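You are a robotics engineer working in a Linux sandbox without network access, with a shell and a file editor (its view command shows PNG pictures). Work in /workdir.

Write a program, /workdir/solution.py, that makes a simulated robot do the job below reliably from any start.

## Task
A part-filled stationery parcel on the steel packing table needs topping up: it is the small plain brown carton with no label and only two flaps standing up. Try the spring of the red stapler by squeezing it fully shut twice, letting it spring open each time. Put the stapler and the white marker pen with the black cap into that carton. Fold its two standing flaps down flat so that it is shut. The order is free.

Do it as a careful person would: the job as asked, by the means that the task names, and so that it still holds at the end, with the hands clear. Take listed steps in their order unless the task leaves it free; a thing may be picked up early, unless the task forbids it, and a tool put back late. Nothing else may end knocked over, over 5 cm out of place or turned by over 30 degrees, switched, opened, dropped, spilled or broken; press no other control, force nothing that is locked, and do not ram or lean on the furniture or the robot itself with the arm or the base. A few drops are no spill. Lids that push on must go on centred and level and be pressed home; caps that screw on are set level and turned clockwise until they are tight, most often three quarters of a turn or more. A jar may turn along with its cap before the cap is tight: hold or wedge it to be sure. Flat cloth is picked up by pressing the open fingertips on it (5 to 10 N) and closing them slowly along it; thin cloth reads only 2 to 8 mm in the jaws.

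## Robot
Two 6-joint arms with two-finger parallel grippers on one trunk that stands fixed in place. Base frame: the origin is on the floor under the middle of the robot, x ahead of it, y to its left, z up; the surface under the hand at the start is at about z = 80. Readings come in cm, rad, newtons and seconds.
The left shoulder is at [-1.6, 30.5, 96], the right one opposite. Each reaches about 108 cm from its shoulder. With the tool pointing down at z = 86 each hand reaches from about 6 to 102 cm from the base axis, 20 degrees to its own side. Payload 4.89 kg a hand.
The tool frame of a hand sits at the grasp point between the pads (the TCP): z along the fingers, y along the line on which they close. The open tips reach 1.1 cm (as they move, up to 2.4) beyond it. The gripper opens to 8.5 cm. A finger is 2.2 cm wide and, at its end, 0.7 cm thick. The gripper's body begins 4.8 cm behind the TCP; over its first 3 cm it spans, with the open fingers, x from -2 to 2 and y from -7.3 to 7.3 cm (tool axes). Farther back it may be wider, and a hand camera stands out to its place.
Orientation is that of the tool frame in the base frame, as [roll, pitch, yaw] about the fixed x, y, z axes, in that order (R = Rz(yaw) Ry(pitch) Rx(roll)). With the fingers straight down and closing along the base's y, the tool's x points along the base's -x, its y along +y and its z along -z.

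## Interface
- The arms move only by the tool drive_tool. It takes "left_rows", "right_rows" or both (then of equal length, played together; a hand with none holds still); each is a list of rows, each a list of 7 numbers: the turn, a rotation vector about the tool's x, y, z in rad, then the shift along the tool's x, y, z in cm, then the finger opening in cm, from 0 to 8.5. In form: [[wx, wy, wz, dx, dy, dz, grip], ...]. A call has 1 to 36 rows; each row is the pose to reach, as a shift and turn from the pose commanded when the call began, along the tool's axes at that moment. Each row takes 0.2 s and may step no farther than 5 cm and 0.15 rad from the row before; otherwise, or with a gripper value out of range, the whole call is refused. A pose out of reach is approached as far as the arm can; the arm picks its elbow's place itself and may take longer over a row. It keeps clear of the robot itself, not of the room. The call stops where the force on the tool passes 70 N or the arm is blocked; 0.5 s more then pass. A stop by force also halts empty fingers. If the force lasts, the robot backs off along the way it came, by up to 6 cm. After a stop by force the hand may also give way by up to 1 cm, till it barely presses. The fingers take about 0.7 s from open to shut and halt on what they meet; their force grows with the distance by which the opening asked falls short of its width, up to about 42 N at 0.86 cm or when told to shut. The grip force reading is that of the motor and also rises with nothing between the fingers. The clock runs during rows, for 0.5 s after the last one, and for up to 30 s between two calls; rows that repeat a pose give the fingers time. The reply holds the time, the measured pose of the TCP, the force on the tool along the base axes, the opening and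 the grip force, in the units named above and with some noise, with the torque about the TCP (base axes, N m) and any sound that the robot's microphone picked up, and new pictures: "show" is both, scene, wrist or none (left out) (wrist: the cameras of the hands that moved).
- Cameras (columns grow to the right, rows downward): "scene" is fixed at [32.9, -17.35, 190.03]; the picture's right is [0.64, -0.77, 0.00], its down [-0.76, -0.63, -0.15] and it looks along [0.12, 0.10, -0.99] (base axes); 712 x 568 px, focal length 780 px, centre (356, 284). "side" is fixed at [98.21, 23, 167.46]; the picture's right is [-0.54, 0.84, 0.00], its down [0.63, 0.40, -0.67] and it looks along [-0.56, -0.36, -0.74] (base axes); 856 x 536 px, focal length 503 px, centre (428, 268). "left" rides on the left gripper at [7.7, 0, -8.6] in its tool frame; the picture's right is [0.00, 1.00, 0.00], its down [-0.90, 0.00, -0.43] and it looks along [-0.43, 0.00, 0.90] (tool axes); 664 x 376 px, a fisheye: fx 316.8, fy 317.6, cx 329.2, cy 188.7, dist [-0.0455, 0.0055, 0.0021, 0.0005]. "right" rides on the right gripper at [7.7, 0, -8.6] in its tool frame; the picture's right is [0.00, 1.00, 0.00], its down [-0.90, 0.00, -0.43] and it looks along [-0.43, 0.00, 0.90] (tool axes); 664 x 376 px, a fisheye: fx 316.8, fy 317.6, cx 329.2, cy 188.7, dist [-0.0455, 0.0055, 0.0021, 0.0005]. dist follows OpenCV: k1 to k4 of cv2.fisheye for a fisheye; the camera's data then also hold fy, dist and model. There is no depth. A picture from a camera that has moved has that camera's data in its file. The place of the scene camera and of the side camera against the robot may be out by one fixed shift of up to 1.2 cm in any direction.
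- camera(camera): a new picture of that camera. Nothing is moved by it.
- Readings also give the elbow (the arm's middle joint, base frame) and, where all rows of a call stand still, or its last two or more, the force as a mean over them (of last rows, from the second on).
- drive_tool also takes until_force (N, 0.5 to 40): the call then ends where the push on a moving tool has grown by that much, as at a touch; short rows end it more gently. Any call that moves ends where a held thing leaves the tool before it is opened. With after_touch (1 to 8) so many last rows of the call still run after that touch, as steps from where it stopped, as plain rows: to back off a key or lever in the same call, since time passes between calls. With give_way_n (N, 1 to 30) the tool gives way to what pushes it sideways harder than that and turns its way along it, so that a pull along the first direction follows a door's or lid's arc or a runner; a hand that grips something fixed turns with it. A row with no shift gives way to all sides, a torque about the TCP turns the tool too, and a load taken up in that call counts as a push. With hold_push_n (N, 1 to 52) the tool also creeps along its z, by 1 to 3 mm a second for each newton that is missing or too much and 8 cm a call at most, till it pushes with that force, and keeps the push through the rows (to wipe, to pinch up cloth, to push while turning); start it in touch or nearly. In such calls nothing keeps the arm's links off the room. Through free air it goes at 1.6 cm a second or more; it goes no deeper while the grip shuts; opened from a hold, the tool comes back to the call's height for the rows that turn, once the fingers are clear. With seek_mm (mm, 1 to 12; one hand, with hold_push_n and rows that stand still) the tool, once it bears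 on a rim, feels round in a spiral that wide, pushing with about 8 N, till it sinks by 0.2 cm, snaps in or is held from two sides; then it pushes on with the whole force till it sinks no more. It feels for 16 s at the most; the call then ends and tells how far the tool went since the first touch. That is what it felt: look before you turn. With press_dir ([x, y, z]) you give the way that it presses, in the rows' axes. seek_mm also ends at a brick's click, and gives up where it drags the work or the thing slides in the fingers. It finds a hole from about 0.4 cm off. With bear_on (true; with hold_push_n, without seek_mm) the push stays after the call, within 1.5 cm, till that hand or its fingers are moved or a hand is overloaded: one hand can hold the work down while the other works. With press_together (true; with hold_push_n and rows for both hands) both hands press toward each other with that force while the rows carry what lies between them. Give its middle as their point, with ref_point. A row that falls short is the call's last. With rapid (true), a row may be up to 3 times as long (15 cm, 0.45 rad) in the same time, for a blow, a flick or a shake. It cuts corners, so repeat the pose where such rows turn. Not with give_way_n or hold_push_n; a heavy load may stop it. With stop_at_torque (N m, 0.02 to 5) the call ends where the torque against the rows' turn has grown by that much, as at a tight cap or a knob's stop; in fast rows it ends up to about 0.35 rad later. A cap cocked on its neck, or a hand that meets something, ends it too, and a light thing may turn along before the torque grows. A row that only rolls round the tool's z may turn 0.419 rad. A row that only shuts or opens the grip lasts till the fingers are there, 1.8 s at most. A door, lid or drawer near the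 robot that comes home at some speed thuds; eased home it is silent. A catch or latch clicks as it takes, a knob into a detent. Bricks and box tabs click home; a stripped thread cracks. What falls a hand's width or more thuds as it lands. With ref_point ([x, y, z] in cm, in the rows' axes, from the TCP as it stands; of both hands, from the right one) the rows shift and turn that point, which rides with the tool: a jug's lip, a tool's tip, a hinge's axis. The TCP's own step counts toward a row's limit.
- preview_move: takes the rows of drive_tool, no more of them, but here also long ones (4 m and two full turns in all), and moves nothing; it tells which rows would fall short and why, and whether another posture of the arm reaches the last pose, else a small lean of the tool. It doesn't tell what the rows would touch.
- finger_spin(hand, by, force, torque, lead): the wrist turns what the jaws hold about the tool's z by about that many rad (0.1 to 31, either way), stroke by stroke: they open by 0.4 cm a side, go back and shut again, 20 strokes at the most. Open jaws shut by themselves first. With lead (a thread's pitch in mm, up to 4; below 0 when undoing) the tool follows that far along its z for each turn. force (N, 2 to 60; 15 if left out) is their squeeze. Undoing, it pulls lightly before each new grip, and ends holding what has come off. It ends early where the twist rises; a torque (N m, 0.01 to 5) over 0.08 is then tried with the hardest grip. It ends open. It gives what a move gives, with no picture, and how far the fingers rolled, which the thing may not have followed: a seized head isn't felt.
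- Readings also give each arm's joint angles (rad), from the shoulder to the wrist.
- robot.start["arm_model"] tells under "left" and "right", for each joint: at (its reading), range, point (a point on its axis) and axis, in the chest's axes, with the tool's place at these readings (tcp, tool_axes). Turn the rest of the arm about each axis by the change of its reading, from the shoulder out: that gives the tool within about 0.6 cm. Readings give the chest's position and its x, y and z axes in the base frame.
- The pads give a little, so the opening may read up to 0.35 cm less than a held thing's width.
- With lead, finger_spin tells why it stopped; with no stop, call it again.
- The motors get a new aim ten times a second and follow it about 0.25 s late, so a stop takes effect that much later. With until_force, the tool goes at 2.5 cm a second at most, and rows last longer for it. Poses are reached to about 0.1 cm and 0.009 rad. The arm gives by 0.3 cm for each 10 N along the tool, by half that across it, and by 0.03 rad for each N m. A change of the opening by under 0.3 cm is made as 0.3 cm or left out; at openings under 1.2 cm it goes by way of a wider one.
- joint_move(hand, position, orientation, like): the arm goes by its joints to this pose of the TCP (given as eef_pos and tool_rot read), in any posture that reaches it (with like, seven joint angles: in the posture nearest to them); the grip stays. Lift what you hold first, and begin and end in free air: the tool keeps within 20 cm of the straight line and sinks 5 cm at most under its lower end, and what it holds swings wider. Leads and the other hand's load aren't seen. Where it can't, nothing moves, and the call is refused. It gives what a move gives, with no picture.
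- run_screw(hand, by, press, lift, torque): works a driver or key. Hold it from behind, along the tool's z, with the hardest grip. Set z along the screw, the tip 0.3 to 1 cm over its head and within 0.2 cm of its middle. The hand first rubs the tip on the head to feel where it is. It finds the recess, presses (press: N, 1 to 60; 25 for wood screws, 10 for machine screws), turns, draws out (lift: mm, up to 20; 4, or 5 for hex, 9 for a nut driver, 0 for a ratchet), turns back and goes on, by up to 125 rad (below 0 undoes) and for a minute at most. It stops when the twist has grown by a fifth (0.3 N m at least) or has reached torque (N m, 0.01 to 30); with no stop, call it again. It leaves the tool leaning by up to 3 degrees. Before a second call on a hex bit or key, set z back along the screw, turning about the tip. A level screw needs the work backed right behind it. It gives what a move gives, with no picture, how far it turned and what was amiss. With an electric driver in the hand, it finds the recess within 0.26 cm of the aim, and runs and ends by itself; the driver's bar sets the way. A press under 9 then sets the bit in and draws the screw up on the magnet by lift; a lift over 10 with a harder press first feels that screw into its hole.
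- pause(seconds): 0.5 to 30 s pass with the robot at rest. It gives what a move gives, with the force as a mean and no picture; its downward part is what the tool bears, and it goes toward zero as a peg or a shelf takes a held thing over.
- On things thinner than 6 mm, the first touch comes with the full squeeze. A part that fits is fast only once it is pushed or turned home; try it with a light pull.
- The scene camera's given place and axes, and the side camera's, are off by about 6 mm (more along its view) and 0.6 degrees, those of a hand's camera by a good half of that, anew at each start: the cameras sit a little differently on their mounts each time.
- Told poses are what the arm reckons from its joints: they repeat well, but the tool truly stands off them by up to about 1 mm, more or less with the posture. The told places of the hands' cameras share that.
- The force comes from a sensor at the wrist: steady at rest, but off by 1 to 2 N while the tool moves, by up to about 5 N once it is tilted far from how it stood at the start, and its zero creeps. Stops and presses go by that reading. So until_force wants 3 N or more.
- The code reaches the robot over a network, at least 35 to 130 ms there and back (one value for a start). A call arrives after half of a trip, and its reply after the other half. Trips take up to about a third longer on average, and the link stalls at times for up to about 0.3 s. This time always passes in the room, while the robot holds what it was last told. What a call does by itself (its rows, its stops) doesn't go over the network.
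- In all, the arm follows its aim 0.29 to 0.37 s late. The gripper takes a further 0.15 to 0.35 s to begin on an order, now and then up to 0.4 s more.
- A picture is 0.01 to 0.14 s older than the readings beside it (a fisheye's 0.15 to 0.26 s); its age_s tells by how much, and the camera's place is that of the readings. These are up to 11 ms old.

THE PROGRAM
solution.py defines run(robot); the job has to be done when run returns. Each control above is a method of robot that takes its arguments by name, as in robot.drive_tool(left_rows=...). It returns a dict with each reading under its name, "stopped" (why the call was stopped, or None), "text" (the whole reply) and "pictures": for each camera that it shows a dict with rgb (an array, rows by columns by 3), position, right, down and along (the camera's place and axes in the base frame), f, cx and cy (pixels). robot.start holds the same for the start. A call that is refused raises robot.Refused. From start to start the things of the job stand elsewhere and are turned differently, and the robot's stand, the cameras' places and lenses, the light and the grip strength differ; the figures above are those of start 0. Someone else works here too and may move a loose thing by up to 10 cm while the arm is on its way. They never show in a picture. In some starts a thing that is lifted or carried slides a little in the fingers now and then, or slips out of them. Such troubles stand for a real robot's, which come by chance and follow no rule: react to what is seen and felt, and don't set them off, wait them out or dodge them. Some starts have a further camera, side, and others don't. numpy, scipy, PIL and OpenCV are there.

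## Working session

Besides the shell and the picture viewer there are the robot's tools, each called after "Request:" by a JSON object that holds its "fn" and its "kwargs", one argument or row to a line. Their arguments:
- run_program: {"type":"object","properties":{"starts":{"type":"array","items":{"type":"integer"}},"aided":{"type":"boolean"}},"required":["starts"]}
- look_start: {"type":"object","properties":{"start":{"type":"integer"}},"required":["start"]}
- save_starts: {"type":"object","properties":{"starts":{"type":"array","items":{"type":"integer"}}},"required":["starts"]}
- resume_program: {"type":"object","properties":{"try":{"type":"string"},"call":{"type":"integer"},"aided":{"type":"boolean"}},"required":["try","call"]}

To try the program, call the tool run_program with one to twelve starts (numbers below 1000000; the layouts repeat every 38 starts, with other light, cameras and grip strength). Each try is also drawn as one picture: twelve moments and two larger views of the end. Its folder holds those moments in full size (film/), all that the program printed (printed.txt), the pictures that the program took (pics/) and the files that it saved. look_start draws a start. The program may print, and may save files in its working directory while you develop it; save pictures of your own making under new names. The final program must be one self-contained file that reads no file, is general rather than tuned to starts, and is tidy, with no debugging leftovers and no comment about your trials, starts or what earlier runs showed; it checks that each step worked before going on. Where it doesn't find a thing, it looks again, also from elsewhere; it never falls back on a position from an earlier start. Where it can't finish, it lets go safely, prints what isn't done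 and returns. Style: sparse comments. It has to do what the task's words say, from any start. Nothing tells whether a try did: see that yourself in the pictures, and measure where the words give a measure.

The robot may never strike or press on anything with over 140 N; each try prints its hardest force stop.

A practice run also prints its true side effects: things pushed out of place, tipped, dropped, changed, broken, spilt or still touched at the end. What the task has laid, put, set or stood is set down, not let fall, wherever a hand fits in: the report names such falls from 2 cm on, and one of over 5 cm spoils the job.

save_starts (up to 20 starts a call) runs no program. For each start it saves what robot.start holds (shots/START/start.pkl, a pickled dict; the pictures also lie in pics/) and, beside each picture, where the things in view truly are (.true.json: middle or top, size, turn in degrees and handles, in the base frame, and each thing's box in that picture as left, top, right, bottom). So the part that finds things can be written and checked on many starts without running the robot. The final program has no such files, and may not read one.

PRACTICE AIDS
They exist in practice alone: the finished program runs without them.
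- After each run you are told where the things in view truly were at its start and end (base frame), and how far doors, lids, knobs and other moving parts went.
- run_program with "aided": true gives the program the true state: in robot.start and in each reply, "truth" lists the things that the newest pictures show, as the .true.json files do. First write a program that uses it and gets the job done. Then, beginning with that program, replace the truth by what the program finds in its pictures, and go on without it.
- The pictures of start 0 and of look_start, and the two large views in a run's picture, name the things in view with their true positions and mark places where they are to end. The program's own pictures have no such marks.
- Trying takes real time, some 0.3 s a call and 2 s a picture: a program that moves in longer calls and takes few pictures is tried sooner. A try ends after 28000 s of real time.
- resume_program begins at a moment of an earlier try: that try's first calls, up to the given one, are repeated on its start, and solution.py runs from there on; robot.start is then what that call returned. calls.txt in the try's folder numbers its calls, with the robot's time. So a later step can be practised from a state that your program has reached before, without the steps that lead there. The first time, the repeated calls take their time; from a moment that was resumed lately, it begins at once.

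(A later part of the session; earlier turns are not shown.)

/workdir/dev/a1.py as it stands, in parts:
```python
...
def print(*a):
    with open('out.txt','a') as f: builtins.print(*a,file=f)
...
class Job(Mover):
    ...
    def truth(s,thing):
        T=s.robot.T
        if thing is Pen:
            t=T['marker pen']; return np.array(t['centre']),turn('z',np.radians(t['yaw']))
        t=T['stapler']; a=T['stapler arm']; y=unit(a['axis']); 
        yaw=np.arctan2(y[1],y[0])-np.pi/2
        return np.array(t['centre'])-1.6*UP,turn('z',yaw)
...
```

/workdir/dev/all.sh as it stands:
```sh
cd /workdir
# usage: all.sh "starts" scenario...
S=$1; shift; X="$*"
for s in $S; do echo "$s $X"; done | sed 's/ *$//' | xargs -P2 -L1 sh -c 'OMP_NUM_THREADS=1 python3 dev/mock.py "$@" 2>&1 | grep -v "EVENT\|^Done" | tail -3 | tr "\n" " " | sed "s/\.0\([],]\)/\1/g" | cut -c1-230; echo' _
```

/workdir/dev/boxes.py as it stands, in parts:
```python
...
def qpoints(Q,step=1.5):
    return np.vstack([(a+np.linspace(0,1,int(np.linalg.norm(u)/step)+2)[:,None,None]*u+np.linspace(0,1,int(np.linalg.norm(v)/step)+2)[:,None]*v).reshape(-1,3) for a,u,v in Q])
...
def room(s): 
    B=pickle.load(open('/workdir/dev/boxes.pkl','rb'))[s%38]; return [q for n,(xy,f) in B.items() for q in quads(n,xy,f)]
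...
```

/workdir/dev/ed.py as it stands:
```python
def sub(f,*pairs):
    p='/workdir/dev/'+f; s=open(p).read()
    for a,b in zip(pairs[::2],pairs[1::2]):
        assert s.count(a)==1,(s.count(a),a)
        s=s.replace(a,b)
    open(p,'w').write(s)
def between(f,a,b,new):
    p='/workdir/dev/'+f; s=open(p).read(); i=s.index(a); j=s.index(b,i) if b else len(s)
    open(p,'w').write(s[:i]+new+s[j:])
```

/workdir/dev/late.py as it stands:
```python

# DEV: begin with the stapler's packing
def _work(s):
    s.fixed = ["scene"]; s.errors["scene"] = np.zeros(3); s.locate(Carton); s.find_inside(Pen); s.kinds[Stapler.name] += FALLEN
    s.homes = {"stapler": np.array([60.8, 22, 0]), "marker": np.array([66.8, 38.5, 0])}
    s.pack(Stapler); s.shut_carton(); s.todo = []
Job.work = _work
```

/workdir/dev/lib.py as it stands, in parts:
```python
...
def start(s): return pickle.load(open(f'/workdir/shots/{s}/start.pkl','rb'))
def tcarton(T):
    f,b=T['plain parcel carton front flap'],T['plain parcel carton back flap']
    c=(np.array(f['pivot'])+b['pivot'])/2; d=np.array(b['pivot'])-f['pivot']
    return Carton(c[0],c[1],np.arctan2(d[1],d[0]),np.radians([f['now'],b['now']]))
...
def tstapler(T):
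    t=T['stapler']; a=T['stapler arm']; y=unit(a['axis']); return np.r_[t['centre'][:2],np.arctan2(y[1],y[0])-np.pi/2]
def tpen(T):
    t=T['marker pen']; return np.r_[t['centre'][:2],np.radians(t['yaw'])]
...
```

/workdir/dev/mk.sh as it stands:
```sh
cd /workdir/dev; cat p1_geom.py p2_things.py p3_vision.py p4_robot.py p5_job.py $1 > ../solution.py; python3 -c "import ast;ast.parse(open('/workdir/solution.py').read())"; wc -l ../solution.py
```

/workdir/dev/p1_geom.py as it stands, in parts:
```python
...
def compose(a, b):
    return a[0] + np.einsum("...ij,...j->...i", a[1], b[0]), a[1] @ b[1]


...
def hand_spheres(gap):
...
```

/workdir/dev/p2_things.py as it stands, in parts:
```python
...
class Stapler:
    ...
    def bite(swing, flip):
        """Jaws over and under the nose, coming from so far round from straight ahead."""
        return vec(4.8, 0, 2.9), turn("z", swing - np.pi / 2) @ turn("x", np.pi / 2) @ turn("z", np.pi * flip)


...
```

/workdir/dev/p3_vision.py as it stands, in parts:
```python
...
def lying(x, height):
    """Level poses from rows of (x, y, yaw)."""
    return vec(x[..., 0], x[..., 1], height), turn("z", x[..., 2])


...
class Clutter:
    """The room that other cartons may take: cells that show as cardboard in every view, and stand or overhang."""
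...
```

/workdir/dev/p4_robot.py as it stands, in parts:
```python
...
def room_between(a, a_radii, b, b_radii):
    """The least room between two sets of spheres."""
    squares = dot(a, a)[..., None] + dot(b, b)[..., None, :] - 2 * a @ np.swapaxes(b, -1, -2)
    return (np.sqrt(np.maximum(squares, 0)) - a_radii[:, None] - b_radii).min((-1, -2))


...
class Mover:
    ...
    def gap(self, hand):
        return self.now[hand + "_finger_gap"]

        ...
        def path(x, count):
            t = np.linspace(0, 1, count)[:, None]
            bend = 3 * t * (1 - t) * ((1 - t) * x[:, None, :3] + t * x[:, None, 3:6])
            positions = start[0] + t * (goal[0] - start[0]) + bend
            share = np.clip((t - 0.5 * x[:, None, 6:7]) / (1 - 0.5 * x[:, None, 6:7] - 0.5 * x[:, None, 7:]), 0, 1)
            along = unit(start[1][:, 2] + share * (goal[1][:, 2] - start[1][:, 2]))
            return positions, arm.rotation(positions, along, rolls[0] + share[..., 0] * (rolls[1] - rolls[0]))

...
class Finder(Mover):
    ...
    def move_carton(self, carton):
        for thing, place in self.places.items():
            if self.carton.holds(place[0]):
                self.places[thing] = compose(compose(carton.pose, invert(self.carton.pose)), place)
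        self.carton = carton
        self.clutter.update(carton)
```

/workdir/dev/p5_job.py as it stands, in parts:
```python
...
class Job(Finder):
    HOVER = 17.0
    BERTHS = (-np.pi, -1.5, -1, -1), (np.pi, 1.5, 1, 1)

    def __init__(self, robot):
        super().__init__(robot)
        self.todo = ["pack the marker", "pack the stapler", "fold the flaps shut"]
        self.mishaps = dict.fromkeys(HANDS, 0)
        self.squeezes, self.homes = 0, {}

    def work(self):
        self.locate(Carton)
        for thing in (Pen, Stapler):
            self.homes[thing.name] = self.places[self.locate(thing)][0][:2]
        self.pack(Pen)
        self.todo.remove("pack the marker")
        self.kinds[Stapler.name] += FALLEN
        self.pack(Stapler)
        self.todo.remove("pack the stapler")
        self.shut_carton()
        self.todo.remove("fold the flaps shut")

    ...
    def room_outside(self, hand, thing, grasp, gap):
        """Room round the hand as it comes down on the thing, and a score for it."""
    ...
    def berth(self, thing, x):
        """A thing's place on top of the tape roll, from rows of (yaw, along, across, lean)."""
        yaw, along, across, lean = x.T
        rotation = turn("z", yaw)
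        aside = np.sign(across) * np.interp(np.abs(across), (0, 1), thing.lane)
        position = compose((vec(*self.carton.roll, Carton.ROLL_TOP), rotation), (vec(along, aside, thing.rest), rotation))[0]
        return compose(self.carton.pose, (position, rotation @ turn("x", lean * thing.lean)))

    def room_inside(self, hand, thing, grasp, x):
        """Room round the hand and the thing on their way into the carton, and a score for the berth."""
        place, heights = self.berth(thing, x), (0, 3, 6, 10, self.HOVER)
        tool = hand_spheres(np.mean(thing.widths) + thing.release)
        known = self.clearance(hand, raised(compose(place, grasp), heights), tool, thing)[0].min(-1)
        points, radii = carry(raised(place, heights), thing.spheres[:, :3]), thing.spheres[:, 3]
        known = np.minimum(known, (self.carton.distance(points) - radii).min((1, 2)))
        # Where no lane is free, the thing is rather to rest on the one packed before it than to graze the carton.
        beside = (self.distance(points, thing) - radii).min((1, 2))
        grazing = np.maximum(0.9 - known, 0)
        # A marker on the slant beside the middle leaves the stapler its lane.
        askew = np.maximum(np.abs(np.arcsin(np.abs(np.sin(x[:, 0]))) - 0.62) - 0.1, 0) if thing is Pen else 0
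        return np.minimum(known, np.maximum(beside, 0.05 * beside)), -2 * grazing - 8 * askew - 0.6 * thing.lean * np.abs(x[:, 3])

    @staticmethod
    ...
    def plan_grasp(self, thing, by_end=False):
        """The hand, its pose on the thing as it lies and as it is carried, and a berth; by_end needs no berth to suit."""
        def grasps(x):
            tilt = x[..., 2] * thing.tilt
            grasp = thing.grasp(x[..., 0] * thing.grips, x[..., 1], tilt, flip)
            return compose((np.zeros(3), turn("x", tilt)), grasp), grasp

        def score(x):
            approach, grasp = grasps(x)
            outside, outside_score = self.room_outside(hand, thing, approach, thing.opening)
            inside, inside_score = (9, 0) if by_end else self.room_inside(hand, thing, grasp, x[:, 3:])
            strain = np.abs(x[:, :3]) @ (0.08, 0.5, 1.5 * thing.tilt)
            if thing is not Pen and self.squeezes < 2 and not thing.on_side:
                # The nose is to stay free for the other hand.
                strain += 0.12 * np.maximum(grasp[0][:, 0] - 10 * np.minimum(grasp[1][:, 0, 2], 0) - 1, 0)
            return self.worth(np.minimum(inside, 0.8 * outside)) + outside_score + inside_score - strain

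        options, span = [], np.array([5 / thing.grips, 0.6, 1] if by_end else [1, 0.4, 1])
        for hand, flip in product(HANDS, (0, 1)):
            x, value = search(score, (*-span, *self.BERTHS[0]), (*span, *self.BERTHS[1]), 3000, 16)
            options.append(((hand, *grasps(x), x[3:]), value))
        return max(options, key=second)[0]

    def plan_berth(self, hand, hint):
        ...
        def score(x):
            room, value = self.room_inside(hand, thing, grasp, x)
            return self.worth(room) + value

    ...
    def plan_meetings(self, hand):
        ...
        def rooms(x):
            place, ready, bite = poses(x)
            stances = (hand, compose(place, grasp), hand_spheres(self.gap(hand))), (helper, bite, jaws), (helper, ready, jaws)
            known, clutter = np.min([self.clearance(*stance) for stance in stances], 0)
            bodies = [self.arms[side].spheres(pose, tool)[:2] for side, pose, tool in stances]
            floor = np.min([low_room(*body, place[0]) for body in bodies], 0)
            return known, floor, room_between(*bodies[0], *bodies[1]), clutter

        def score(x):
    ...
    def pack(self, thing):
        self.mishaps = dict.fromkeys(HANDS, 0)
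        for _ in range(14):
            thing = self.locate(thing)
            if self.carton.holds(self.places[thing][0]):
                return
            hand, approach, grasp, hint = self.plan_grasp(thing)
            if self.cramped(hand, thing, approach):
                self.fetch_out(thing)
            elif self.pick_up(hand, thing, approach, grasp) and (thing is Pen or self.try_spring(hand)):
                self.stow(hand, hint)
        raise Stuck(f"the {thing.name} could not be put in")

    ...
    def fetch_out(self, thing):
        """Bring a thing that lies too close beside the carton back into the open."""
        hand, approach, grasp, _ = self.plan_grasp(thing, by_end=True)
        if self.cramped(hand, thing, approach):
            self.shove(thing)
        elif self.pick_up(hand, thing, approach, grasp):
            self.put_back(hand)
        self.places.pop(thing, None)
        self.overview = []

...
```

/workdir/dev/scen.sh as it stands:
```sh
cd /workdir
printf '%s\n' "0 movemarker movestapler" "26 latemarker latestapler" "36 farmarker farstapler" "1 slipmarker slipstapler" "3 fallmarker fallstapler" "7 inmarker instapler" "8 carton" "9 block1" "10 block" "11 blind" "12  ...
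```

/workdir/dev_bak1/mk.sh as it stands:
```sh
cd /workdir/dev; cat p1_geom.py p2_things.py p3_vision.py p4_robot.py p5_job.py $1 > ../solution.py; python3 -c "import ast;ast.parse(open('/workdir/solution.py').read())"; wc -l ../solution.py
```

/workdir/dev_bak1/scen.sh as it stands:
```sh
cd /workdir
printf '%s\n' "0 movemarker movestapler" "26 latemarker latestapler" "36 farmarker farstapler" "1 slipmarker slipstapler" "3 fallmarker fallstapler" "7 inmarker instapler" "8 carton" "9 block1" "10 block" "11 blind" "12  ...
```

```bash
cd /workdir/dev; cat > x1.py <<'EOF'
from ed import *
sub('p5_job.py',
'''            stances = (hand, compose(place, grasp), hand_spheres(self.gap(hand))), (helper, bite, jaws), (helper, ready, jaws)
''','''            stances = [(hand, compose(place, grasp), hand_spheres(self.gap(hand)))]
            stances += [(helper, (bite[0] + share * (ready[0] - bite[0]), bite[1]), jaws) for share in (0, 0.4, 1)]
''',
'''            return known, floor, room_between(*bodies[0], *bodies[1]), clutter
''','''            apart = np.min([room_between(*bodies[0], *body) - margin for body, margin in zip(bodies[1:], (0, 0, 2))], 0)
            return known, floor, apart, clutter
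''')
EOF
python3 x1.py; sh mk.sh; cd ..; cat > dev/g1.py <<'EOF'
import sys,time; sys.path.insert(0,'/workdir/dev'); sys.path.insert(0,'/workdir')
import lib; from lib import *
import boxes
class R: pass
def job(s):
    st=start(s); T=truth(s); r=R(); r.start=st; j=Job(r); j.move_carton(tcarton(T))
    j.homes={'stapler':tstapler(T)[:2],'marker':tpen(T)[:2]}; j.places[Stapler]=lying(tstapler(T),80); j.places[Pen]=lying(tpen(T),80.9)
    Q=boxes.room(s)
    g=Clutter().grid; m=np.zeros(g.shape[:3],bool); q=np.round((boxes.qpoints(Q)-Clutter.CORNER)/2).astype(int); q=q[((q>=0)&(q<m.shape)).all(1)]; m[tuple(q.T)]=1
    j.clutter.field=2*ndimage.distance_transform_edt(~m); return j
if __name__=='__main__':
  for s in [int(a) for a in sys.argv[1:]]:
    j=job(s)
    for yaw,ac in product((0.62,-0.62),(-0.5,0.5)):
        j.places[Pen]=j.berth(Pen,np.array([yaw,0,ac,0.])); out=[]
        _s=search
        def spy(score,*a):
            x,v=_s(score,*a); out.append((x,v)); return x,v
        lib.search=spy; hand,ap,gr,hint=j.plan_grasp(Stapler); lib.search=_s
        print(s,yaw,ac,hand,'room %.2f'%j.room_inside(hand,Stapler,gr,hint[None])[0][0],'out %.1f'%j.room_outside(hand,Stapler,ap,6.2)[0],[('%.1f'%v,'%.1f'%(x[0]*2),'%.1f'%x[3]) for x,v in out])
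EOF
OMP_NUM_THREADS=1 python3 dev/g1.py 7 16 & OMP_NUM_THREADS=1 python3 dev/g1.py 36 25 > /tmp/g2; wait; cat /tmp/g2
```

```text
1417 ../solution.py
7 0.62 -0.5 right room -0.07 out 0.0 [('-1.3', '1.6', '2.0'), ('-3.8', '-0.0', '2.0'), ('0.1', '-2.0', '-0.7'), ('0.1', '-2.0', '-0.8')]
7 0.62 0.5 right room -0.07 out -0.1 [('-1.3', '2.0', '2.0'), ('-3.7', '0.0', '2.0'), ('-0.2', '-2.0', '-0.6'), ('0.1', '-0.7', '-0.9')]
7 -0.62 -0.5 right room 0.73 out 0.9 [('-0.8', '0.3', '-1.1'), ('-3.8', '-1.0', '2.0'), ('0.0', '-1.1', '-0.6'), ('1.1', '0.0', '-0.5')]
7 -0.62 0.5 right room 1.00 out 1.4 [('-1.0', '-0.8', '-1.1'), ('-3.8', '-0.1', '2.0'), ('1.0', '-1.7', '-0.6'), ('1.5', '-1.2', '-0.8')]
16 0.62 -0.5 right room -0.07 out 1.7 [('-1.4', '1.1', '2.0'), ('-0.9', '-1.2', '-1.1'), ('-1.3', '-0.8', '-0.6'), ('0.3', '-2.0', '-0.7')]
16 0.62 0.5 right room -0.07 out 0.9 [('-1.4', '1.0', '2.0'), ('-0.9', '-1.2', '-1.1'), ('-1.3', '-0.2', '-0.7'), ('0.3', '-0.5', '-0.8')]
16 -0.62 -0.5 right room 0.80 out 2.3 [('-1.3', '1.1', '2.0'), ('-0.9', '-1.1', '-1.1'), ('-1.3', '-0.2', '-0.7'), ('1.2', '-1.0', '-0.7')]
16 -0.62 0.5 right room 0.98 out 2.5 [('-1.4', '1.1', '2.0'), ('-1.1', '-0.8', '-1.1'), ('-1.3', '-0.0', '-0.8'), ('1.6', '-0.3', '-0.7')]
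36 0.62 -0.5 right room -0.08 out 2.9 [('-1.3', '2.0', '2.0'), ('-0.9', '-1.3', '-2.0'), ('0.1', '-2.0', '-0.7'), ('0.1', '-0.9', '-0.9')]
36 0.62 0.5 right room -0.07 out 2.9 [('-1.4', '1.4', '2.0'), ('-0.9', '-1.2', '-2.0'), ('-0.2', '-2.0', '-0.6'), ('0.1', '-0.4', '-0.9')]
36 -0.62 -0.5 right room 0.82 out 1.0 [('-1.1', '0.7', '-2.0'), ('-0.9', '-2.0', '-1.1'), ('0.0', '-1.3', '-0.6'), ('1.1', '-0.2', '-0.6')]
36 -0.62 0.5 right room 1.01 out 1.6 [('-1.0', '0.7', '-2.0'), ('-1.0', '-1.0', '-2.0'), ('1.0', '-1.9', '-0.6'), ('1.5', '-1.1', '-0.8')]
25 0.62 -0.5 right room 0.95 out 1.2 [('0.2', '1.1', '-2.2'), ('0.3', '-0.5', '0.9'), ('0.7', '0.0', '0.7'), ('1.6', '1.5', '-2.5')]
25 0.62 0.5 right room -0.07 out 3.2 [('-0.0', '0.5', '-2.2'), ('-0.6', '-1.1', '1.0'), ('0.6', '-0.0', '2.3'), ('0.5', '0.8', '2.5')]
25 -0.62 -0.5 right room 1.09 out 4.0 [('-0.2', '0.5', '-2.2'), ('-0.8', '-1.3', '-1.1'), ('1.9', '1.6', '2.5'), ('0.6', '1.0', '2.5')]
25 -0.62 0.5 right room 1.19 out 1.6 [('0.0', '0.5', '-2.2'), ('-0.3', '-0.6', '1.0'), ('1.9', '0.0', '2.5'), ('2.1', '1.1', '2.5')]
```

```bash
cd /workdir/dev; cat > x1.py <<'EOF'
from ed import *
sub('p5_job.py',
'''        self.squeezes, self.homes = 0, {}
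''','''        self.squeezes, self.homes, self.lanes = 0, {}, np.zeros((2, 2))
''',
'''        self.pack(Pen)
''','''        self.rate_lanes()
        self.pack(Pen)
''',
'''        # A marker on the slant beside the middle leaves the stapler its lane.
        askew = np.maximum(np.abs(np.arcsin(np.abs(np.sin(x[:, 0]))) - 0.62) - 0.1, 0) if thing is Pen else 0
        return np.minimum(known, np.maximum(beside, 0.05 * beside)), -2 * grazing - 8 * askew - 0.6 * thing.lean * np.abs(x[:, 3])
''','''        return np.minimum(known, np.maximum(beside, 0.05 * beside)), (self.lane_score(x) if thing is Pen else 0) - 2 * grazing

    def lane_score(self, x):
        """A marker on the slant beside the middle leaves the stapler a lane."""
        yaw, _, across, lean = x.T
        askew = np.maximum(np.abs(np.arcsin(np.abs(np.sin(yaw))) - self.SLANT) - 0.1, 0)
        return self.lanes[1 * (np.tan(yaw) > 0), 1 * (across * np.cos(yaw) > 0)] - 8 * askew - 0.24 * np.abs(lean)

    def rate_lanes(self):
        """Score the marker's two slants and two sides by how well the stapler could follow it."""
        place = self.places[Pen]
        for slant, side in np.ndindex(2, 2):
            self.places[Pen] = self.berth(Pen, np.array([(2 * slant - 1) * self.SLANT, 0, side - 0.5, 0]))
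            self.lanes[slant, side] = self.plan_grasp(Stapler)[1]
        self.places[Pen] = place
''',
"    HOVER = 17.0\n","    HOVER, SLANT = 17.0, 0.62\n",
'''"""The hand, its pose on the thing as it lies and as it is carried, and a berth; by_end needs no berth to suit."""''',
'''"""The hand, its pose on the thing as it lies and as it is carried, and a berth, with their score.

        With by_end the grasp may lie anywhere along the thing and need not suit the berth.
        """''',
'''            options.append(((hand, *grasps(x), x[3:]), value))
        return max(options, key=second)[0]
''','''            options.append(((hand, *grasps(x), x[3:]), value))
        return max(options, key=second)
''',
"hand, approach, grasp, hint = self.plan_grasp(thing)\n","hand, approach, grasp, hint = self.plan_grasp(thing)[0]\n",
"self.plan_grasp(thing, by_end=True)\n","self.plan_grasp(thing, by_end=True)[0]\n")
EOF
python3 x1.py; sh mk.sh; cd ..; time sh dev/all.sh "7 16 36 25 18 20 0 19 26 13 28 12 4 29 21 30" seed1 | grep .
```

```text
1433 ../solution.py
16 seed1 OK lr B [0.82, 0.75] calls 90 room 0.6 load 0.4   other 10.5 arms (5, 'left', [61, 15, 94]) mock12059 
7 seed1 OK lr B [1.06, 0.74] calls 86 room 0.8 load 0.7   other 9.5 arms (5.5, 'left', [51, 3, 96]) mock12057 
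36 seed1 OK lr B [1.15, 0.81] calls 90 room 0.7 load 0.8   other 12.6 arms (5.1, 'left', [51, -2, 100]) mock12072 
25 seed1 OK lr B [1.22, 1.02] calls 85 room 1.0 load 0.8   other 5.8 arms (7.2, 'left', [50, 2, 101]) mock12080 
18 seed1 OK ll B [1.21, 1.21] calls 90 room 1.0 load 0.8   other 6.6 arms (6.6, 'right', [53, 19, 102]) mock12089 
20 seed1 OK ll B [1.24, 1.19] calls 90 room 1.0 load 1.0   other 6.3 arms (4.5, 'right', [39, 29, 96]) mock12096 
0 seed1 OK ll B [1.37, 1.21] calls 89 room 1.1 load 1.1   other 6.1 arms (7, 'right', [44, 3, 96]) mock12105 
19 seed1 OK ll B [0.99, 1.13] calls 90 room 0.5 load 0.8   other 10.7 arms (6.6, 'right', [47, 4, 107]) mock12113 
26 seed1 OK ll B [1.22, 1.25] calls 88 room 1.0 load 1.1   other 5.1 arms (7.3, 'right', [43, 25, 103]) mock12121 
13 seed1 OK ll B [1.18, 1.21] calls 90 room 1.2 load 0.9   other 9.1 arms (4.4, 'right', [38, 11, 98]) mock12129 
28 seed1 OK ll B [1.23, 1.19] calls 90 room 1.0 load 1.1   other 5.9 arms (4.8, 'right', [39, 18, 99]) mock12137 
12 seed1 OK lr B [1.35, 1.08] calls 86 room 1.0 load 1.0   other 1.9 arms (7.7, 'left', [47, 10, 96]) mock12145 
4 seed1 OK lr B [1.09, 1.18] calls 88 room 1.0 load 0.7   other 9.7 arms (7, 'left', [46, 7, 96]) mock12153 
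29 seed1 OK lr B [1.4, 0.99] calls 87 room 1.0 load 1.0   other 13.9 arms (6.7, 'left', [43, 2, 95]) mock12161 
21 seed1 OK lr B [1.25, 1.2] calls 86 room 1.0 load 1.0   other 2.1 arms (7.2, 'left', [59, 10, 94]) mock12169 
30 seed1 OK ll B [1.26, 1.22] calls 90 room 1.2 load 0.9   other 1.8 arms (4.7, 'right', [44, 22, 96]) mock12178 
real	5m30.275s
user	10m2.877s
sys	0m32.261s
```

```bash
cd /workdir; time sh dev/scen.sh | grep .
```

```text
Done. 26 latemarker latestapler OK ll B [1.38, 1.19] calls 104 room 1.4 load 1.2   other 5.1 arms (7.3, 'right', [46.0, 24.0, 103.0]) mock12206 
Done. 0 movemarker movestapler OK ll B [1.37, 1.2] calls 109 room 1.1 load 1.0   other 6.1 arms (7.0, 'right', [44.0, 3.0, 97.0]) mock12205 
Done. 36 farmarker farstapler OK lr B [1.06, 1.11] calls 118 room 1.0 load 0.8   other 12.6 arms (7.8, 'left', [48.0, 1.0, 100.0]) mock12223 
Done. 1 slipmarker slipstapler OK llll B [1.25, 1.27] calls 107 room 1.1 load 1.0   other 1.1 arms (7.3, 'right', [55.0, 8.0, 103.0]) mock12232 
Done. 7 inmarker instapler OK lr B [1.05, 0.85] calls 87 room 1.1 load -2.1   other 9.7 arms (5.2, 'left', [53.0, 2.0, 95.0]) mock12250 
Done. 3 fallmarker fallstapler OK llll B [1.21, 1.26, 1.22, 1.24] calls 127 room 1.0 load 1.1   other 10.6 arms (5.8, 'right', [47.0, 14.0, 98.0]) mock12241 
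Done. 8 carton OK ll B [1.22, 1.2, 1.18] calls 90 room 0.9 load -0.4   other 4.9 arms (7.1, 'right', [47.0, 23.0, 106.0]) mock12259 
Done. 9 block1 OK ll B [1.27, 1.03, 1.35] calls 93 room 1.1 load 0.9   other 5.5 arms (6.7, 'right', [49.0, 23.0, 102.0]) mock12268 
Done. 11 blind OK ll B [1.29, 1.18] calls 98 room 1.1 load 1.2   other 5.8 arms (7.4, 'right', [56.0, 19.0, 103.0]) mock12286 
Trouble: the marker could not be put in Not done: squeeze the stapler twice, pack the marker, pack the stapler, fold the flaps shut 10 block FAIL sq0 llllllllrlrlrl B [1.37, 1.36, 1.35, 1.37, 1.33, 1.32, 1.31, 1.28, 1.35, 1.34, 1.34, 1.34, 1.37, 1.31, 1.26, 1.32, 1.28, 1.26, 1.13, 1.15, 1.29, 1.26, 1.28, 1.26, 1.27, 1.19, 1.23, 
Trouble: the stapler could not be put in Not done: squeeze the stapler twice, pack the stapler, fold the flaps shut 12 wrongway FAIL sq0 lrlrlrlrlrllrrllrlrrlrllrrllr B [1.25] calls 511 room 1.2 load 0.9 FALLS 6.4 9.6 5.2 4.9 4.4 4.3 6.1 11.4 4.5 5.2 7.0 4.3 9.2 6.5  other 4.2 arms (3.8, 'right', [44.0, 6.0, 94.0]) mock12295 
The marker left the hand at the carton and is nowhere on the table; it is taken to lie hidden inside. The stapler left the hand at the carton and is nowhere on the table; it is taken to lie hidden inside. Done. 14 hidden OK ll B [1.34, 1.73] calls 146 room 1.1 load 1.2   other 1.7 arms (6.2, 'right', [40.0, 7.0, 96.0]) mock12306
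Done. 15 flap OK ll B [1.2, 1.19] calls 88 room 1.1 load 1.0   other 5.2 arms (6.6, 'right', [51.0, 20.0, 104.0]) mock12315 
Trouble: the marker was not found Not done: squeeze the stapler twice, pack the marker, pack the stapler, fold the flaps shut 16 gonemarker FAIL sq0  B [] calls 26 room 9.0 load 9.0   other 23.6 arms (18.4, 'left', [36.0, -5.0, 125.0]) mock12324 
Trouble: the carton was not found Not done: squeeze the stapler twice, pack the marker, pack the stapler, fold the flaps shut 17 gonecarton FAIL sq0  B [] calls 18 room 9.0 load 9.0   other 14.0 arms (18.4, 'left', [36.0, -5.0, 125.0]) mock12333 
real	8m21.774s
user	15m29.130s
sys	0m43.794s
```

```bash
cd /workdir; time sh dev/all.sh "0 1 3 5 7 9 11 13 14 16 19 22 26 27 30 33 36 37" seed2 rndstapler rndmarker | grep .
```

```text
0 seed2 rndstapler rndmarker OK ll B [1.28, 1.21] calls 106 room 1.1 load 0.9   other 6.1 arms (4.5, 'right', [48, 19, 95]) mock12362 
1 seed2 rndstapler rndmarker OK ll B [1.28, 1.31] calls 105 room 1.1 load 1.0   other 1.0 arms (6.9, 'right', [56, 3, 103]) mock12364 
3 seed2 rndstapler rndmarker OK ll B [1.24, 1.2] calls 110 room 1.2 load 0.9   other 6.4 arms (6, 'right', [50, 6, 104]) mock12377 
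5 seed2 rndstapler rndmarker OK ll B [1.42, 1.21] calls 107 room 1.1 load 1.0   other 3.8 arms (7.2, 'right', [54, 11, 106]) mock12385 
7 seed2 rndstapler rndmarker OK lr B [1.05, 1.05] calls 106 room 0.8 load 0.6   other 3.6 arms (7.1, 'left', [57, 3, 98]) mock12394 
9 seed2 rndstapler rndmarker OK ll B [1.28, 1.19] calls 108 room 1.1 load 0.9   other 5.5 arms (6.7, 'right', [52, 16, 103]) mock12402 
11 seed2 rndstapler rndmarker OK ll B [1.41, 1.2] calls 108 room 1.2 load 1.1   other 5.8 arms (7.8, 'right', [56, 21, 106]) mock12410 
13 seed2 rndstapler rndmarker OK ll B [1.22, 1.24] calls 109 room 1.0 load 1.0   other 10.2 arms (7.3, 'right', [50, 3, 104]) mock12418 
14 seed2 rndstapler rndmarker OK ll B [1.28, 1.24] calls 108 room 1.0 load 0.9   other 1.7 arms (6.3, 'right', [51, 13, 107]) mock12426 
16 seed2 rndstapler rndmarker OK lr B [0.69, 0.7] calls 109 room 0.6 load 0.3   other 9.4 arms (8.3, 'left', [65, 17, 93]) mock12434 
22 seed2 rndstapler rndmarker OK ll B [1.09, 1.32] calls 105 room 1.1 load 0.7   other 4.5 arms (6.4, 'right', [44, 17, 97]) mock12450 
19 seed2 rndstapler rndmarker OK ll B [0.96, 1.21] calls 109 room 0.4 load 0.5   other 10.7 arms (6.5, 'right', [48, 9, 101]) mock12442 
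26 seed2 rndstapler rndmarker OK ll B [1.34, 1.17] calls 110 room 1.1 load 0.9   other 5.1 arms (6.7, 'right', [46, 25, 103]) mock12458 
27 seed2 rndstapler rndmarker OK ll B [1.37, 1.18] calls 110 room 1.0 load 1.0   other 1.5 arms (5.1, 'right', [42, 28, 96]) mock12466 
33 seed2 rndstapler rndmarker OK lr B [1.42, 1.19] calls 103 room 1.1 load 1.0   other 8.8 arms (6.8, 'left', [53, 13, 95]) mock12482 
30 seed2 rndstapler rndmarker OK ll B [1.2, 1.22] calls 111 room 1.2 load 0.9   other 1.8 arms (5, 'right', [42, 28, 95]) mock12474 
36 seed2 rndstapler rndmarker OK lr B [1.16, 0.98] calls 110 room 0.9 load 0.7   other 7.1 arms (6.9, 'left', [42, -3, 99]) mock12491 
37 seed2 rndstapler rndmarker OK ll B [1.15, 1.24] calls 103 room 1.1 load 0.9   other 8.5 arms (6.9, 'right', [52, 32, 105]) mock12499 
real	6m47.353s
user	12m38.527s
sys	0m36.834s
```

```bash
cd /workdir; sed -i 's/s.homes = .*/s.homes = {"stapler": np.array([60.8, 22]), "marker": np.array([66.8, 38.5])}/' dev/late.py; sh dev/mk.sh trace.py
```

```text
1504 ../solution.py
```

Request:
{"fn": "run_program", "kwargs": {
  "starts": [36,329,330,16,20,7],
  "aided": true
}}

```text
start 36: the program ran to its end; ended at 288 s after 92 calls; force stops 0; side effects: none; picture: runs/032_start36/film.png
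truly, at the start (base frame, cm): stapler arm middle [45.8, -10.7, 84.1], turned to -0.0 degrees (shut 0.0, open 9.0); stapler middle [45.8, -10.6, 81.6], turned -87.0 degrees; plain parcel carton top [50.7, -37.5, 80.6], turned -86.0 degrees; marker pen middle [54.5, -9.3, 80.9], turned -92.0 degrees; plain parcel carton front flap middle [41.2, -38.2, 104.8], turned to 1.7 degrees (shut 90.0, open -10.0); plain parcel carton back flap middle [60.0, -36.8, 104.8], turned to 3.4 degrees (shut 90.0, open -10.0); plain parcel carton right flap middle [51.3, -46.0, 95.6], turned to 168.0 degrees (shut 90.0, open -10.0); long parcel carton left flap middle [48.2, -76.0, 104.9], turned to 1.4 degrees (shut 90.0, open -10.0); plain parcel carton left flap middle [50.0, -29.0, 95.6], turned to 168.0 degrees (shut 90.0, open -10.0); long parcel carton front flap middle [37.8, -85.6, 104.7], turned to -10.0 degrees (shut 90.0, open -10.0); long parcel carton back flap middle [59.7, -83.8, 104.8], turned to -7.0 degrees (shut 90.0, open -10.0); plain parcel carton middle [50.7, -37.5, 90.1], turned -86.0 degrees; custard puff case front flap middle [80.2, -68.7, 109.4], turned to 99.0 degrees (shut 90.0, open -10.0)
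truly, at the end (base frame, cm): stapler arm middle [50.0, -36.4, 89.7], turned to -0.0 degrees (shut 0.0, open 9.0); stapler middle [50.1, -36.4, 87.2], turned 152.0 degrees; marker pen middle [49.7, -40.2, 86.5], turned 152.0 degrees; plain parcel carton front flap middle [46.0, -37.9, 99.9], turned to 90.1 degrees (shut 90.0, open -10.0); plain parcel carton back flap middle [55.4, -37.1, 99.9], turned to 90.0 degrees (shut 90.0, open -10.0); long parcel carton left flap middle [48.2, -76.0, 104.9], turned to 1.4 degrees (shut 90.0, open -10.0); long parcel carton front flap middle [37.8, -85.6, 104.7], turned to -10.0 degrees (shut 90.0, open -10.0); plain parcel carton right flap middle [51.4, -46.1, 95.6], turned to 168.1 degrees (shut 90.0, open -10.0); long parcel carton back flap middle [59.7, -83.8, 104.8], turned to -7.0 degrees (shut 90.0, open -10.0); long parcel carton right flap middle [49.6, -93.5, 104.9], turned to 0.0 degrees (shut 90.0, open -10.0)
truly, parts that move: stapler arm turns from 0 (shut) to 9 (open) degrees: -0 at the start, -0 to 9 on the way, -0 at the end; plain parcel carton front flap turns from 90 (shut) to -10 (open) degrees: 1.7 at the start, 1.7 to 90.1 on the way, 90.1 at the end; plain parcel carton back flap turns from 90 (shut) to -10 (open) degrees: 3.4 at the start, 3.4 to 90.1 on the way, 90 at the end; plain parcel carton right flap turns from 90 (shut) to -10 (open) degrees: 168 at the start, 168 to 168.1 on the way, 168.1 at the end; long parcel carton left flap turns from 90 (shut) to -10 (open) degrees: 1.4 at the start, 1.4 to 1.4 on the way, 1.4 at the end; plain parcel carton left flap turns from 90 (shut) to -10 (open) degrees: 168 at the start, 168 to 168.1 on the way, 168.1 at the end; long parcel carton front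 flap turns from 90 (shut) to -10 (open) degrees: -10 at the start, -10 to -10 on the way, -10 at the end; long parcel carton back flap turns from 90 (shut) to -10 (open) degrees: -7 at the start, -7 to -7 on the way, -7 at the end
Done.

start 329: the program ran to its end; ended at 292 s after 90 calls; force stops 0; side effects: none; picture: runs/032_start329/film.png
truly, at the start (base frame, cm): stapler arm middle [36.6, -10.7, 84.1], turned to -0.0 degrees (shut 0.0, open 9.0); stapler middle [36.7, -10.6, 81.6], turned -111.0 degrees; plain parcel carton top [50.7, -35.7, 80.6], turned -86.0 degrees; marker pen middle [62.5, -5.3, 80.9], turned 43.0 degrees; plain parcel carton front flap middle [41.2, -36.4, 104.8], turned to 1.7 degrees (shut 90.0, open -10.0); plain parcel carton back flap middle [60.0, -35.0, 104.8], turned to 3.4 degrees (shut 90.0, open -10.0); long parcel carton left flap middle [48.2, -74.2, 104.9], turned to 1.4 degrees (shut 90.0, open -10.0); plain parcel carton right flap middle [51.3, -44.2, 95.6], turned to 168.0 degrees (shut 90.0, open -10.0); plain parcel carton left flap middle [50.0, -27.2, 95.6], turned to 168.0 degrees (shut 90.0, open -10.0); long parcel carton back flap middle [59.7, -82.0, 104.8], turned to -7.0 degrees (shut 90.0, open -10.0); long parcel carton front flap middle [37.8, -83.8, 104.7], turned to -10.0 degrees (shut 90.0, open -10.0); custard puff case front flap middle [80.2, -68.7, 109.4], turned to 99.0 degrees (shut 90.0, open -10.0); plain parcel carton middle [50.7, -35.7, 90.1], turned -86.0 degrees; long parcel carton right flap middle [49.6, -91.7, 104.9], turned to 0.0 degrees (shut 90.0, open -10.0)
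truly, at the end (base frame, cm): stapler arm middle [51.4, -35.0, 89.7], turned to -0.0 degrees (shut 0.0, open 9.0); stapler middle [51.3, -34.9, 87.2], turned -36.0 degrees; marker pen middle [48.3, -37.2, 86.5], turned 144.0 degrees; plain parcel carton front flap middle [46.0, -36.1, 99.9], turned to 90.0 degrees (shut 90.0, open -10.0); plain parcel carton back flap middle [55.4, -35.3, 99.9], turned to 90.0 degrees (shut 90.0, open -10.0); long parcel carton left flap middle [48.2, -74.2, 104.9], turned to 1.4 degrees (shut 90.0, open -10.0); long parcel carton front flap middle [37.8, -83.8, 104.7], turned to -10.0 degrees (shut 90.0, open -10.0); plain parcel carton right flap middle [51.3, -44.3, 95.6], turned to 168.1 degrees (shut 90.0, open -10.0); long parcel carton back flap middle [59.7, -82.0, 104.8], turned to -7.0 degrees (shut 90.0, open -10.0); long parcel carton right flap middle [49.6, -91.7, 104.9], turned to 0.0 degrees (shut 90.0, open -10.0)
truly, parts that move: stapler arm turns from 0 (shut) to 9 (open) degrees: -0 at the start, -0 to 9 on the way, -0 at the end; plain parcel carton front flap turns from 90 (shut) to -10 (open) degrees: 1.7 at the start, 1.7 to 90 on the way, 90 at the end; plain parcel carton back flap turns from 90 (shut) to -10 (open) degrees: 3.4 at the start, 3.4 to 90.1 on the way, 90 at the end; long parcel carton left flap turns from 90 (shut) to -10 (open) degrees: 1.4 at the start, 1.4 to 1.4 on the way, 1.4 at the end; plain parcel carton right flap turns from 90 (shut) to -10 (open) degrees: 168 at the start, 168 to 168.1 on the way, 168.1 at the end; plain parcel carton left flap turns from 90 (shut) to -10 (open) degrees: 168 at the start, 168 to 168.1 on the way, 168.1 at the end; long parcel carton back flap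 turns from 90 (shut) to -10 (open) degrees: -7 at the start, -7 to -7 on the way, -7 at the end; long parcel carton front flap turns from 90 (shut) to -10 (open) degrees: -10 at the start, -10 to -10 on the way, -10 at the end
Done.

start 330: the program ran to its end; ended at 302 s after 91 calls; force stops 0; side effects: none; picture: runs/032_start330/film.png
truly, at the start (base frame, cm): stapler arm middle [31.5, 40.8, 84.1], turned to -0.0 degrees (shut 0.0, open 9.0); stapler middle [31.5, 40.7, 81.6], turned 73.0 degrees; plain parcel carton top [45.7, -4.4, 80.6], turned -86.0 degrees; marker pen middle [54.1, 31.3, 80.9], turned 109.0 degrees; plain parcel carton front flap middle [36.2, -5.1, 104.8], turned to 1.7 degrees (shut 90.0, open -10.0); plain parcel carton back flap middle [55.0, -3.7, 104.8], turned to 3.4 degrees (shut 90.0, open -10.0); plain parcel carton right flap middle [46.4, -12.9, 95.6], turned to 168.0 degrees (shut 90.0, open -10.0); plain parcel carton left flap middle [45.0, 4.1, 95.6], turned to 168.0 degrees (shut 90.0, open -10.0); long parcel carton left flap middle [43.2, -42.9, 104.9], turned to 1.4 degrees (shut 90.0, open -10.0); plain parcel carton middle [45.7, -4.4, 90.1], turned -86.0 degrees; brown tape roll middle [45.7, -4.4, 83.1], turned -90.0 degrees
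truly, at the end (base frame, cm): stapler arm middle [47.6, -4.5, 89.7], turned to -0.0 degrees (shut 0.0, open 9.0); stapler middle [47.5, -4.4, 87.2], turned -38.0 degrees; marker pen middle [43.3, -6.0, 86.5], turned 143.0 degrees; plain parcel carton front flap middle [41.0, -4.8, 99.9], turned to 90.1 degrees (shut 90.0, open -10.0); plain parcel carton back flap middle [50.4, -4.0, 99.9], turned to 90.0 degrees (shut 90.0, open -10.0); long parcel carton front flap middle [32.8, -52.5, 104.7], turned to -10.0 degrees (shut 90.0, open -10.0); long parcel carton right flap middle [44.6, -60.4, 104.9], turned to 0.0 degrees (shut 90.0, open -10.0); long parcel carton left flap middle [43.2, -42.9, 104.9], turned to 1.4 degrees (shut 90.0, open -10.0); long parcel carton back flap middle [54.7, -50.7, 104.8], turned to -7.0 degrees (shut 90.0, open -10.0); long parcel carton middle [43.9, -51.6, 90.1], turned -85.0 degrees
truly, parts that move: stapler arm turns from 0 (shut) to 9 (open) degrees: -0 at the start, -0 to 9 on the way, -0 at the end; plain parcel carton front flap turns from 90 (shut) to -10 (open) degrees: 1.7 at the start, 1.7 to 90.1 on the way, 90.1 at the end; plain parcel carton back flap turns from 90 (shut) to -10 (open) degrees: 3.4 at the start, 3.4 to 90.1 on the way, 90 at the end; plain parcel carton right flap turns from 90 (shut) to -10 (open) degrees: 168 at the start, 168 to 168.1 on the way, 168.1 at the end; plain parcel carton left flap turns from 90 (shut) to -10 (open) degrees: 168 at the start, 168 to 168.1 on the way, 168.1 at the end; long parcel carton left flap turns from 90 (shut) to -10 (open) degrees: 1.4 at the start, 1.4 to 1.4 on the way, 1.4 at the end; long parcel carton front flap turns from 90 (shut) to -10 (open)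 degrees: -10 at the start, -10 to -10 on the way, -10 at the end; long parcel carton right flap turns from 90 (shut) to -10 (open) degrees: 0 at the start, 0 to 0 on the way, 0 at the end
Done.

start 16: the program ran to its end; ended at 308 s after 94 calls; force stops 0; side effects: none; picture: runs/032_start16/film.png
truly, at the start (base frame, cm): stapler arm middle [55.4, -9.9, 84.1], turned to -0.0 degrees (shut 0.0, open 9.0); stapler middle [55.5, -9.8, 81.6], turned -153.0 degrees; plain parcel carton top [55.7, -38.6, 80.6], turned -86.0 degrees; marker pen middle [61.2, 8.1, 80.9], turned -104.0 degrees; plain parcel carton front flap middle [46.2, -39.3, 104.8], turned to 1.7 degrees (shut 90.0, open -10.0); plain parcel carton back flap middle [65.0, -37.9, 104.8], turned to 3.4 degrees (shut 90.0, open -10.0); plain parcel carton right flap middle [56.3, -47.1, 95.6], turned to 168.0 degrees (shut 90.0, open -10.0); plain parcel carton left flap middle [55.0, -30.1, 95.6], turned to 168.0 degrees (shut 90.0, open -10.0); long parcel carton left flap middle [53.2, -77.1, 104.9], turned to 1.4 degrees (shut 90.0, open -10.0)
truly, at the end (base frame, cm): stapler arm middle [57.5, -35.3, 87.5], turned to -0.0 degrees (shut 0.0, open 9.0); stapler middle [55.9, -37.3, 87.5], turned 137.0 degrees; marker pen middle [53.2, -42.0, 86.4], turned 147.0 degrees; plain parcel carton front flap middle [51.0, -39.0, 99.9], turned to 90.1 degrees (shut 90.0, open -10.0); plain parcel carton back flap middle [60.4, -38.2, 99.9], turned to 90.0 degrees (shut 90.0, open -10.0); long parcel carton left flap middle [53.2, -77.1, 104.9], turned to 1.4 degrees (shut 90.0, open -10.0); long parcel carton front flap middle [42.8, -86.7, 104.7], turned to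 -10.0 degrees (shut 90.0, open -10.0); plain parcel carton right flap middle [56.3, -47.2, 95.6], turned to 168.1 degrees (shut 90.0, open -10.0)
truly, parts that move: stapler arm turns from 0 (shut) to 9 (open) degrees: -0 at the start, -0 to 9 on the way, -0 at the end; plain parcel carton front flap turns from 90 (shut) to -10 (open) degrees: 1.7 at the start, 1.7 to 90.2 on the way, 90.1 at the end; plain parcel carton back flap turns from 90 (shut) to -10 (open) degrees: 3.4 at the start, 3.4 to 90.1 on the way, 90 at the end; plain parcel carton right flap turns from 90 (shut) to -10 (open) degrees: 168 at the start, 168 to 168.1 on the way, 168.1 at the end; plain parcel carton left flap turns from 90 (shut) to -10 (open) degrees: 168 at the start, 168 to 168.1 on the way, 168.1 at the end; long parcel carton left flap turns from 90 (shut) to -10 (open) degrees: 1.4 at the start, 1.4 to 1.4 on the way, 1.4 at the end; long parcel carton front flap turns from 90 (shut) to -10 (open) degrees: -10 at the start, -10 to -10 on the way, -10 at the end; rice cracker case front flap turns from 90 (shut) to -10 (open) degrees: 97.2 at the start, 97.2 to 97.2 on the way, 97.2 at the end
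Done.

start 20: the program ran to its end; ended at 312 s after 93 calls; force stops 0; side effects: none; picture: runs/032_start20/film.png
truly, at the start (base frame, cm): stapler arm middle [49.0, 37.1, 84.1], turned to -0.0 degrees (shut 0.0, open 9.0); stapler middle [49.1, 37.1, 81.6], turned 179.0 degrees; plain parcel carton top [55.7, -9.3, 80.6], turned -86.0 degrees; marker pen middle [50.0, 10.4, 80.9], turned -177.0 degrees; plain parcel carton front flap middle [46.2, -10.0, 104.8], turned to 1.7 degrees (shut 90.0, open -10.0); plain parcel carton back flap middle [65.0, -8.6, 104.8], turned to 3.4 degrees (shut 90.0, open -10.0); plain parcel carton right flap middle [56.4, -17.8, 95.6], turned to 168.0 degrees (shut 90.0, open -10.0); plain parcel carton left flap middle [55.0, -0.8, 95.6], turned to 168.0 degrees (shut 90.0, open -10.0); plain parcel carton middle [55.7, -9.3, 90.1], turned -86.0 degrees
truly, at the end (base frame, cm): stapler arm middle [57.0, -10.3, 89.7], turned to -0.0 degrees (shut 0.0, open 9.0); stapler middle [57.2, -10.2, 87.2], turned -139.0 degrees; marker pen middle [53.1, -8.1, 86.6], turned -137.0 degrees; plain parcel carton front flap middle [51.0, -9.7, 99.9], turned to 90.1 degrees (shut 90.0, open -10.0); plain parcel carton back flap middle [60.4, -8.9, 99.9], turned to 90.0 degrees (shut 90.0, open -10.0); long parcel carton front flap middle [42.8, -57.4, 104.7], turned to -10.0 degrees (shut 90.0, open -10.0); long parcel carton right flap middle [54.6, -65.3, 104.9], turned to 0.0 degrees (shut 90.0, open -10.0); long parcel carton left flap middle [53.2, -47.8, 104.9], turned to 1.4 degrees (shut 90.0, open -10.0); long parcel carton back flap middle [64.7, -55.6, 104.8], turned to -7.0 degrees (shut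 90.0, open -10.0)
truly, parts that move: stapler arm turns from 0 (shut) to 9 (open) degrees: -0 at the start, -0 to 9 on the way, -0 at the end; plain parcel carton front flap turns from 90 (shut) to -10 (open) degrees: 1.7 at the start, 1.7 to 90.1 on the way, 90.1 at the end; plain parcel carton back flap turns from 90 (shut) to -10 (open) degrees: 3.4 at the start, 3.4 to 90.1 on the way, 90 at the end; plain parcel carton right flap turns from 90 (shut) to -10 (open) degrees: 168 at the start, 168 to 168.1 on the way, 168.1 at the end; plain parcel carton left flap turns from 90 (shut) to -10 (open) degrees: 168 at the start, 168 to 168.1 on the way, 168.1 at the end; long parcel carton front flap turns from 90 (shut) to -10 (open) degrees: -10 at the start, -10 to -10 on the way, -10 at the end; long parcel carton right flap turns from 90 (shut) to -10 (open) degrees: 0 at the start, 0 to 0 on the way, 0 at the end; long parcel carton left flap turns from 90 (shut) to -10 (open) degrees: 1.4 at the start, 1.4 to 1.4 on the way, 1.4 at the end
Done.

start 7: the program ran to its end; ended at 287 s after 91 calls; force stops 0; side effects: none; picture: runs/032_start7/film.png
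truly, at the start (base frame, cm): stapler arm middle [52.1, -5.5, 84.1], turned to -0.0 degrees (shut 0.0, open 9.0); stapler middle [52.0, -5.4, 81.6], turned -38.0 degrees; plain parcel carton top [55.7, -34.5, 80.6], turned -86.0 degrees; marker pen middle [64.1, -0.2, 80.9], turned 111.0 degrees; plain parcel carton front flap middle [46.2, -35.2, 104.8], turned to 1.7 degrees (shut 90.0, open -10.0); plain parcel carton back flap middle [65.0, -33.8, 104.8], turned to 3.4 degrees (shut 90.0, open -10.0); long parcel carton left flap middle [53.2, -73.0, 104.9], turned to 1.4 degrees (shut 90.0, open -10.0); plain parcel carton right flap middle [56.3, -43.0, 95.6], turned to 168.0 degrees (shut 90.0, open -10.0); long parcel carton front flap middle [42.8, -82.6, 104.7], turned to -10.0 degrees (shut 90.0, open -10.0); plain parcel carton left flap middle [55.0, -26.0, 95.6], turned to 168.0 degrees (shut 90.0, open -10.0); long parcel carton back flap middle [64.7, -80.8, 104.8], turned to -7.0 degrees (shut 90.0, open -10.0); long parcel carton right flap middle [54.6, -90.5, 104.9], turned to 0.0 degrees (shut 90.0, open -10.0)
truly, at the end (base frame, cm): stapler arm middle [54.4, -32.8, 89.7], turned to -0.0 degrees (shut 0.0, open 9.0); stapler middle [54.6, -32.9, 87.2], turned 155.0 degrees; plain parcel carton top [55.7, -34.5, 80.6], turned -86.0 degrees; marker pen middle [54.9, -36.9, 86.4], turned 155.0 degrees; plain parcel carton front flap middle [51.0, -34.9, 99.9], turned to 90.1 degrees (shut 90.0, open -10.0); plain parcel carton back flap middle [60.4, -34.1, 99.9], turned to 90.0 degrees (shut 90.0, open -10.0); long parcel carton left flap middle [53.2, -73.0, 104.9], turned to 1.4 degrees (shut 90.0, open -10.0); long parcel carton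 front flap middle [42.8, -82.6, 104.7], turned to -10.0 degrees (shut 90.0, open -10.0); plain parcel carton right flap middle [56.4, -43.1, 95.6], turned to 168.1 degrees (shut 90.0, open -10.0); long parcel carton right flap middle [54.6, -90.5, 104.9], turned to 0.0 degrees (shut 90.0, open -10.0); long parcel carton back flap middle [64.7, -80.8, 104.8], turned to -7.0 degrees (shut 90.0, open -10.0)
truly, parts that move: stapler arm turns from 0 (shut) to 9 (open) degrees: -0 at the start, -0 to 9 on the way, -0 at the end; plain parcel carton front flap turns from 90 (shut) to -10 (open) degrees: 1.7 at the start, 1.7 to 90.1 on the way, 90.1 at the end; plain parcel carton back flap turns from 90 (shut) to -10 (open) degrees: 3.4 at the start, 3.4 to 90.1 on the way, 90 at the end; long parcel carton left flap turns from 90 (shut) to -10 (open) degrees: 1.4 at the start, 1.4 to 1.4 on the way, 1.4 at the end; plain parcel carton right flap turns from 90 (shut) to -10 (open) degrees: 168 at the start, 168 to 168.1 on the way, 168.1 at the end; long parcel carton front flap turns from 90 (shut) to -10 (open) degrees: -10 at the start, -10 to -10 on the way, -10 at the end; plain parcel carton left flap turns from 90 (shut) to -10 (open) degrees: 168 at the start, 168 to 168.1 on the way, 168.1 at the end; long parcel carton back flap turns from 90 (shut) to -10 (open) degrees: -7 at the start, -7 to -7 on the way, -7 at the end
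Done.
```

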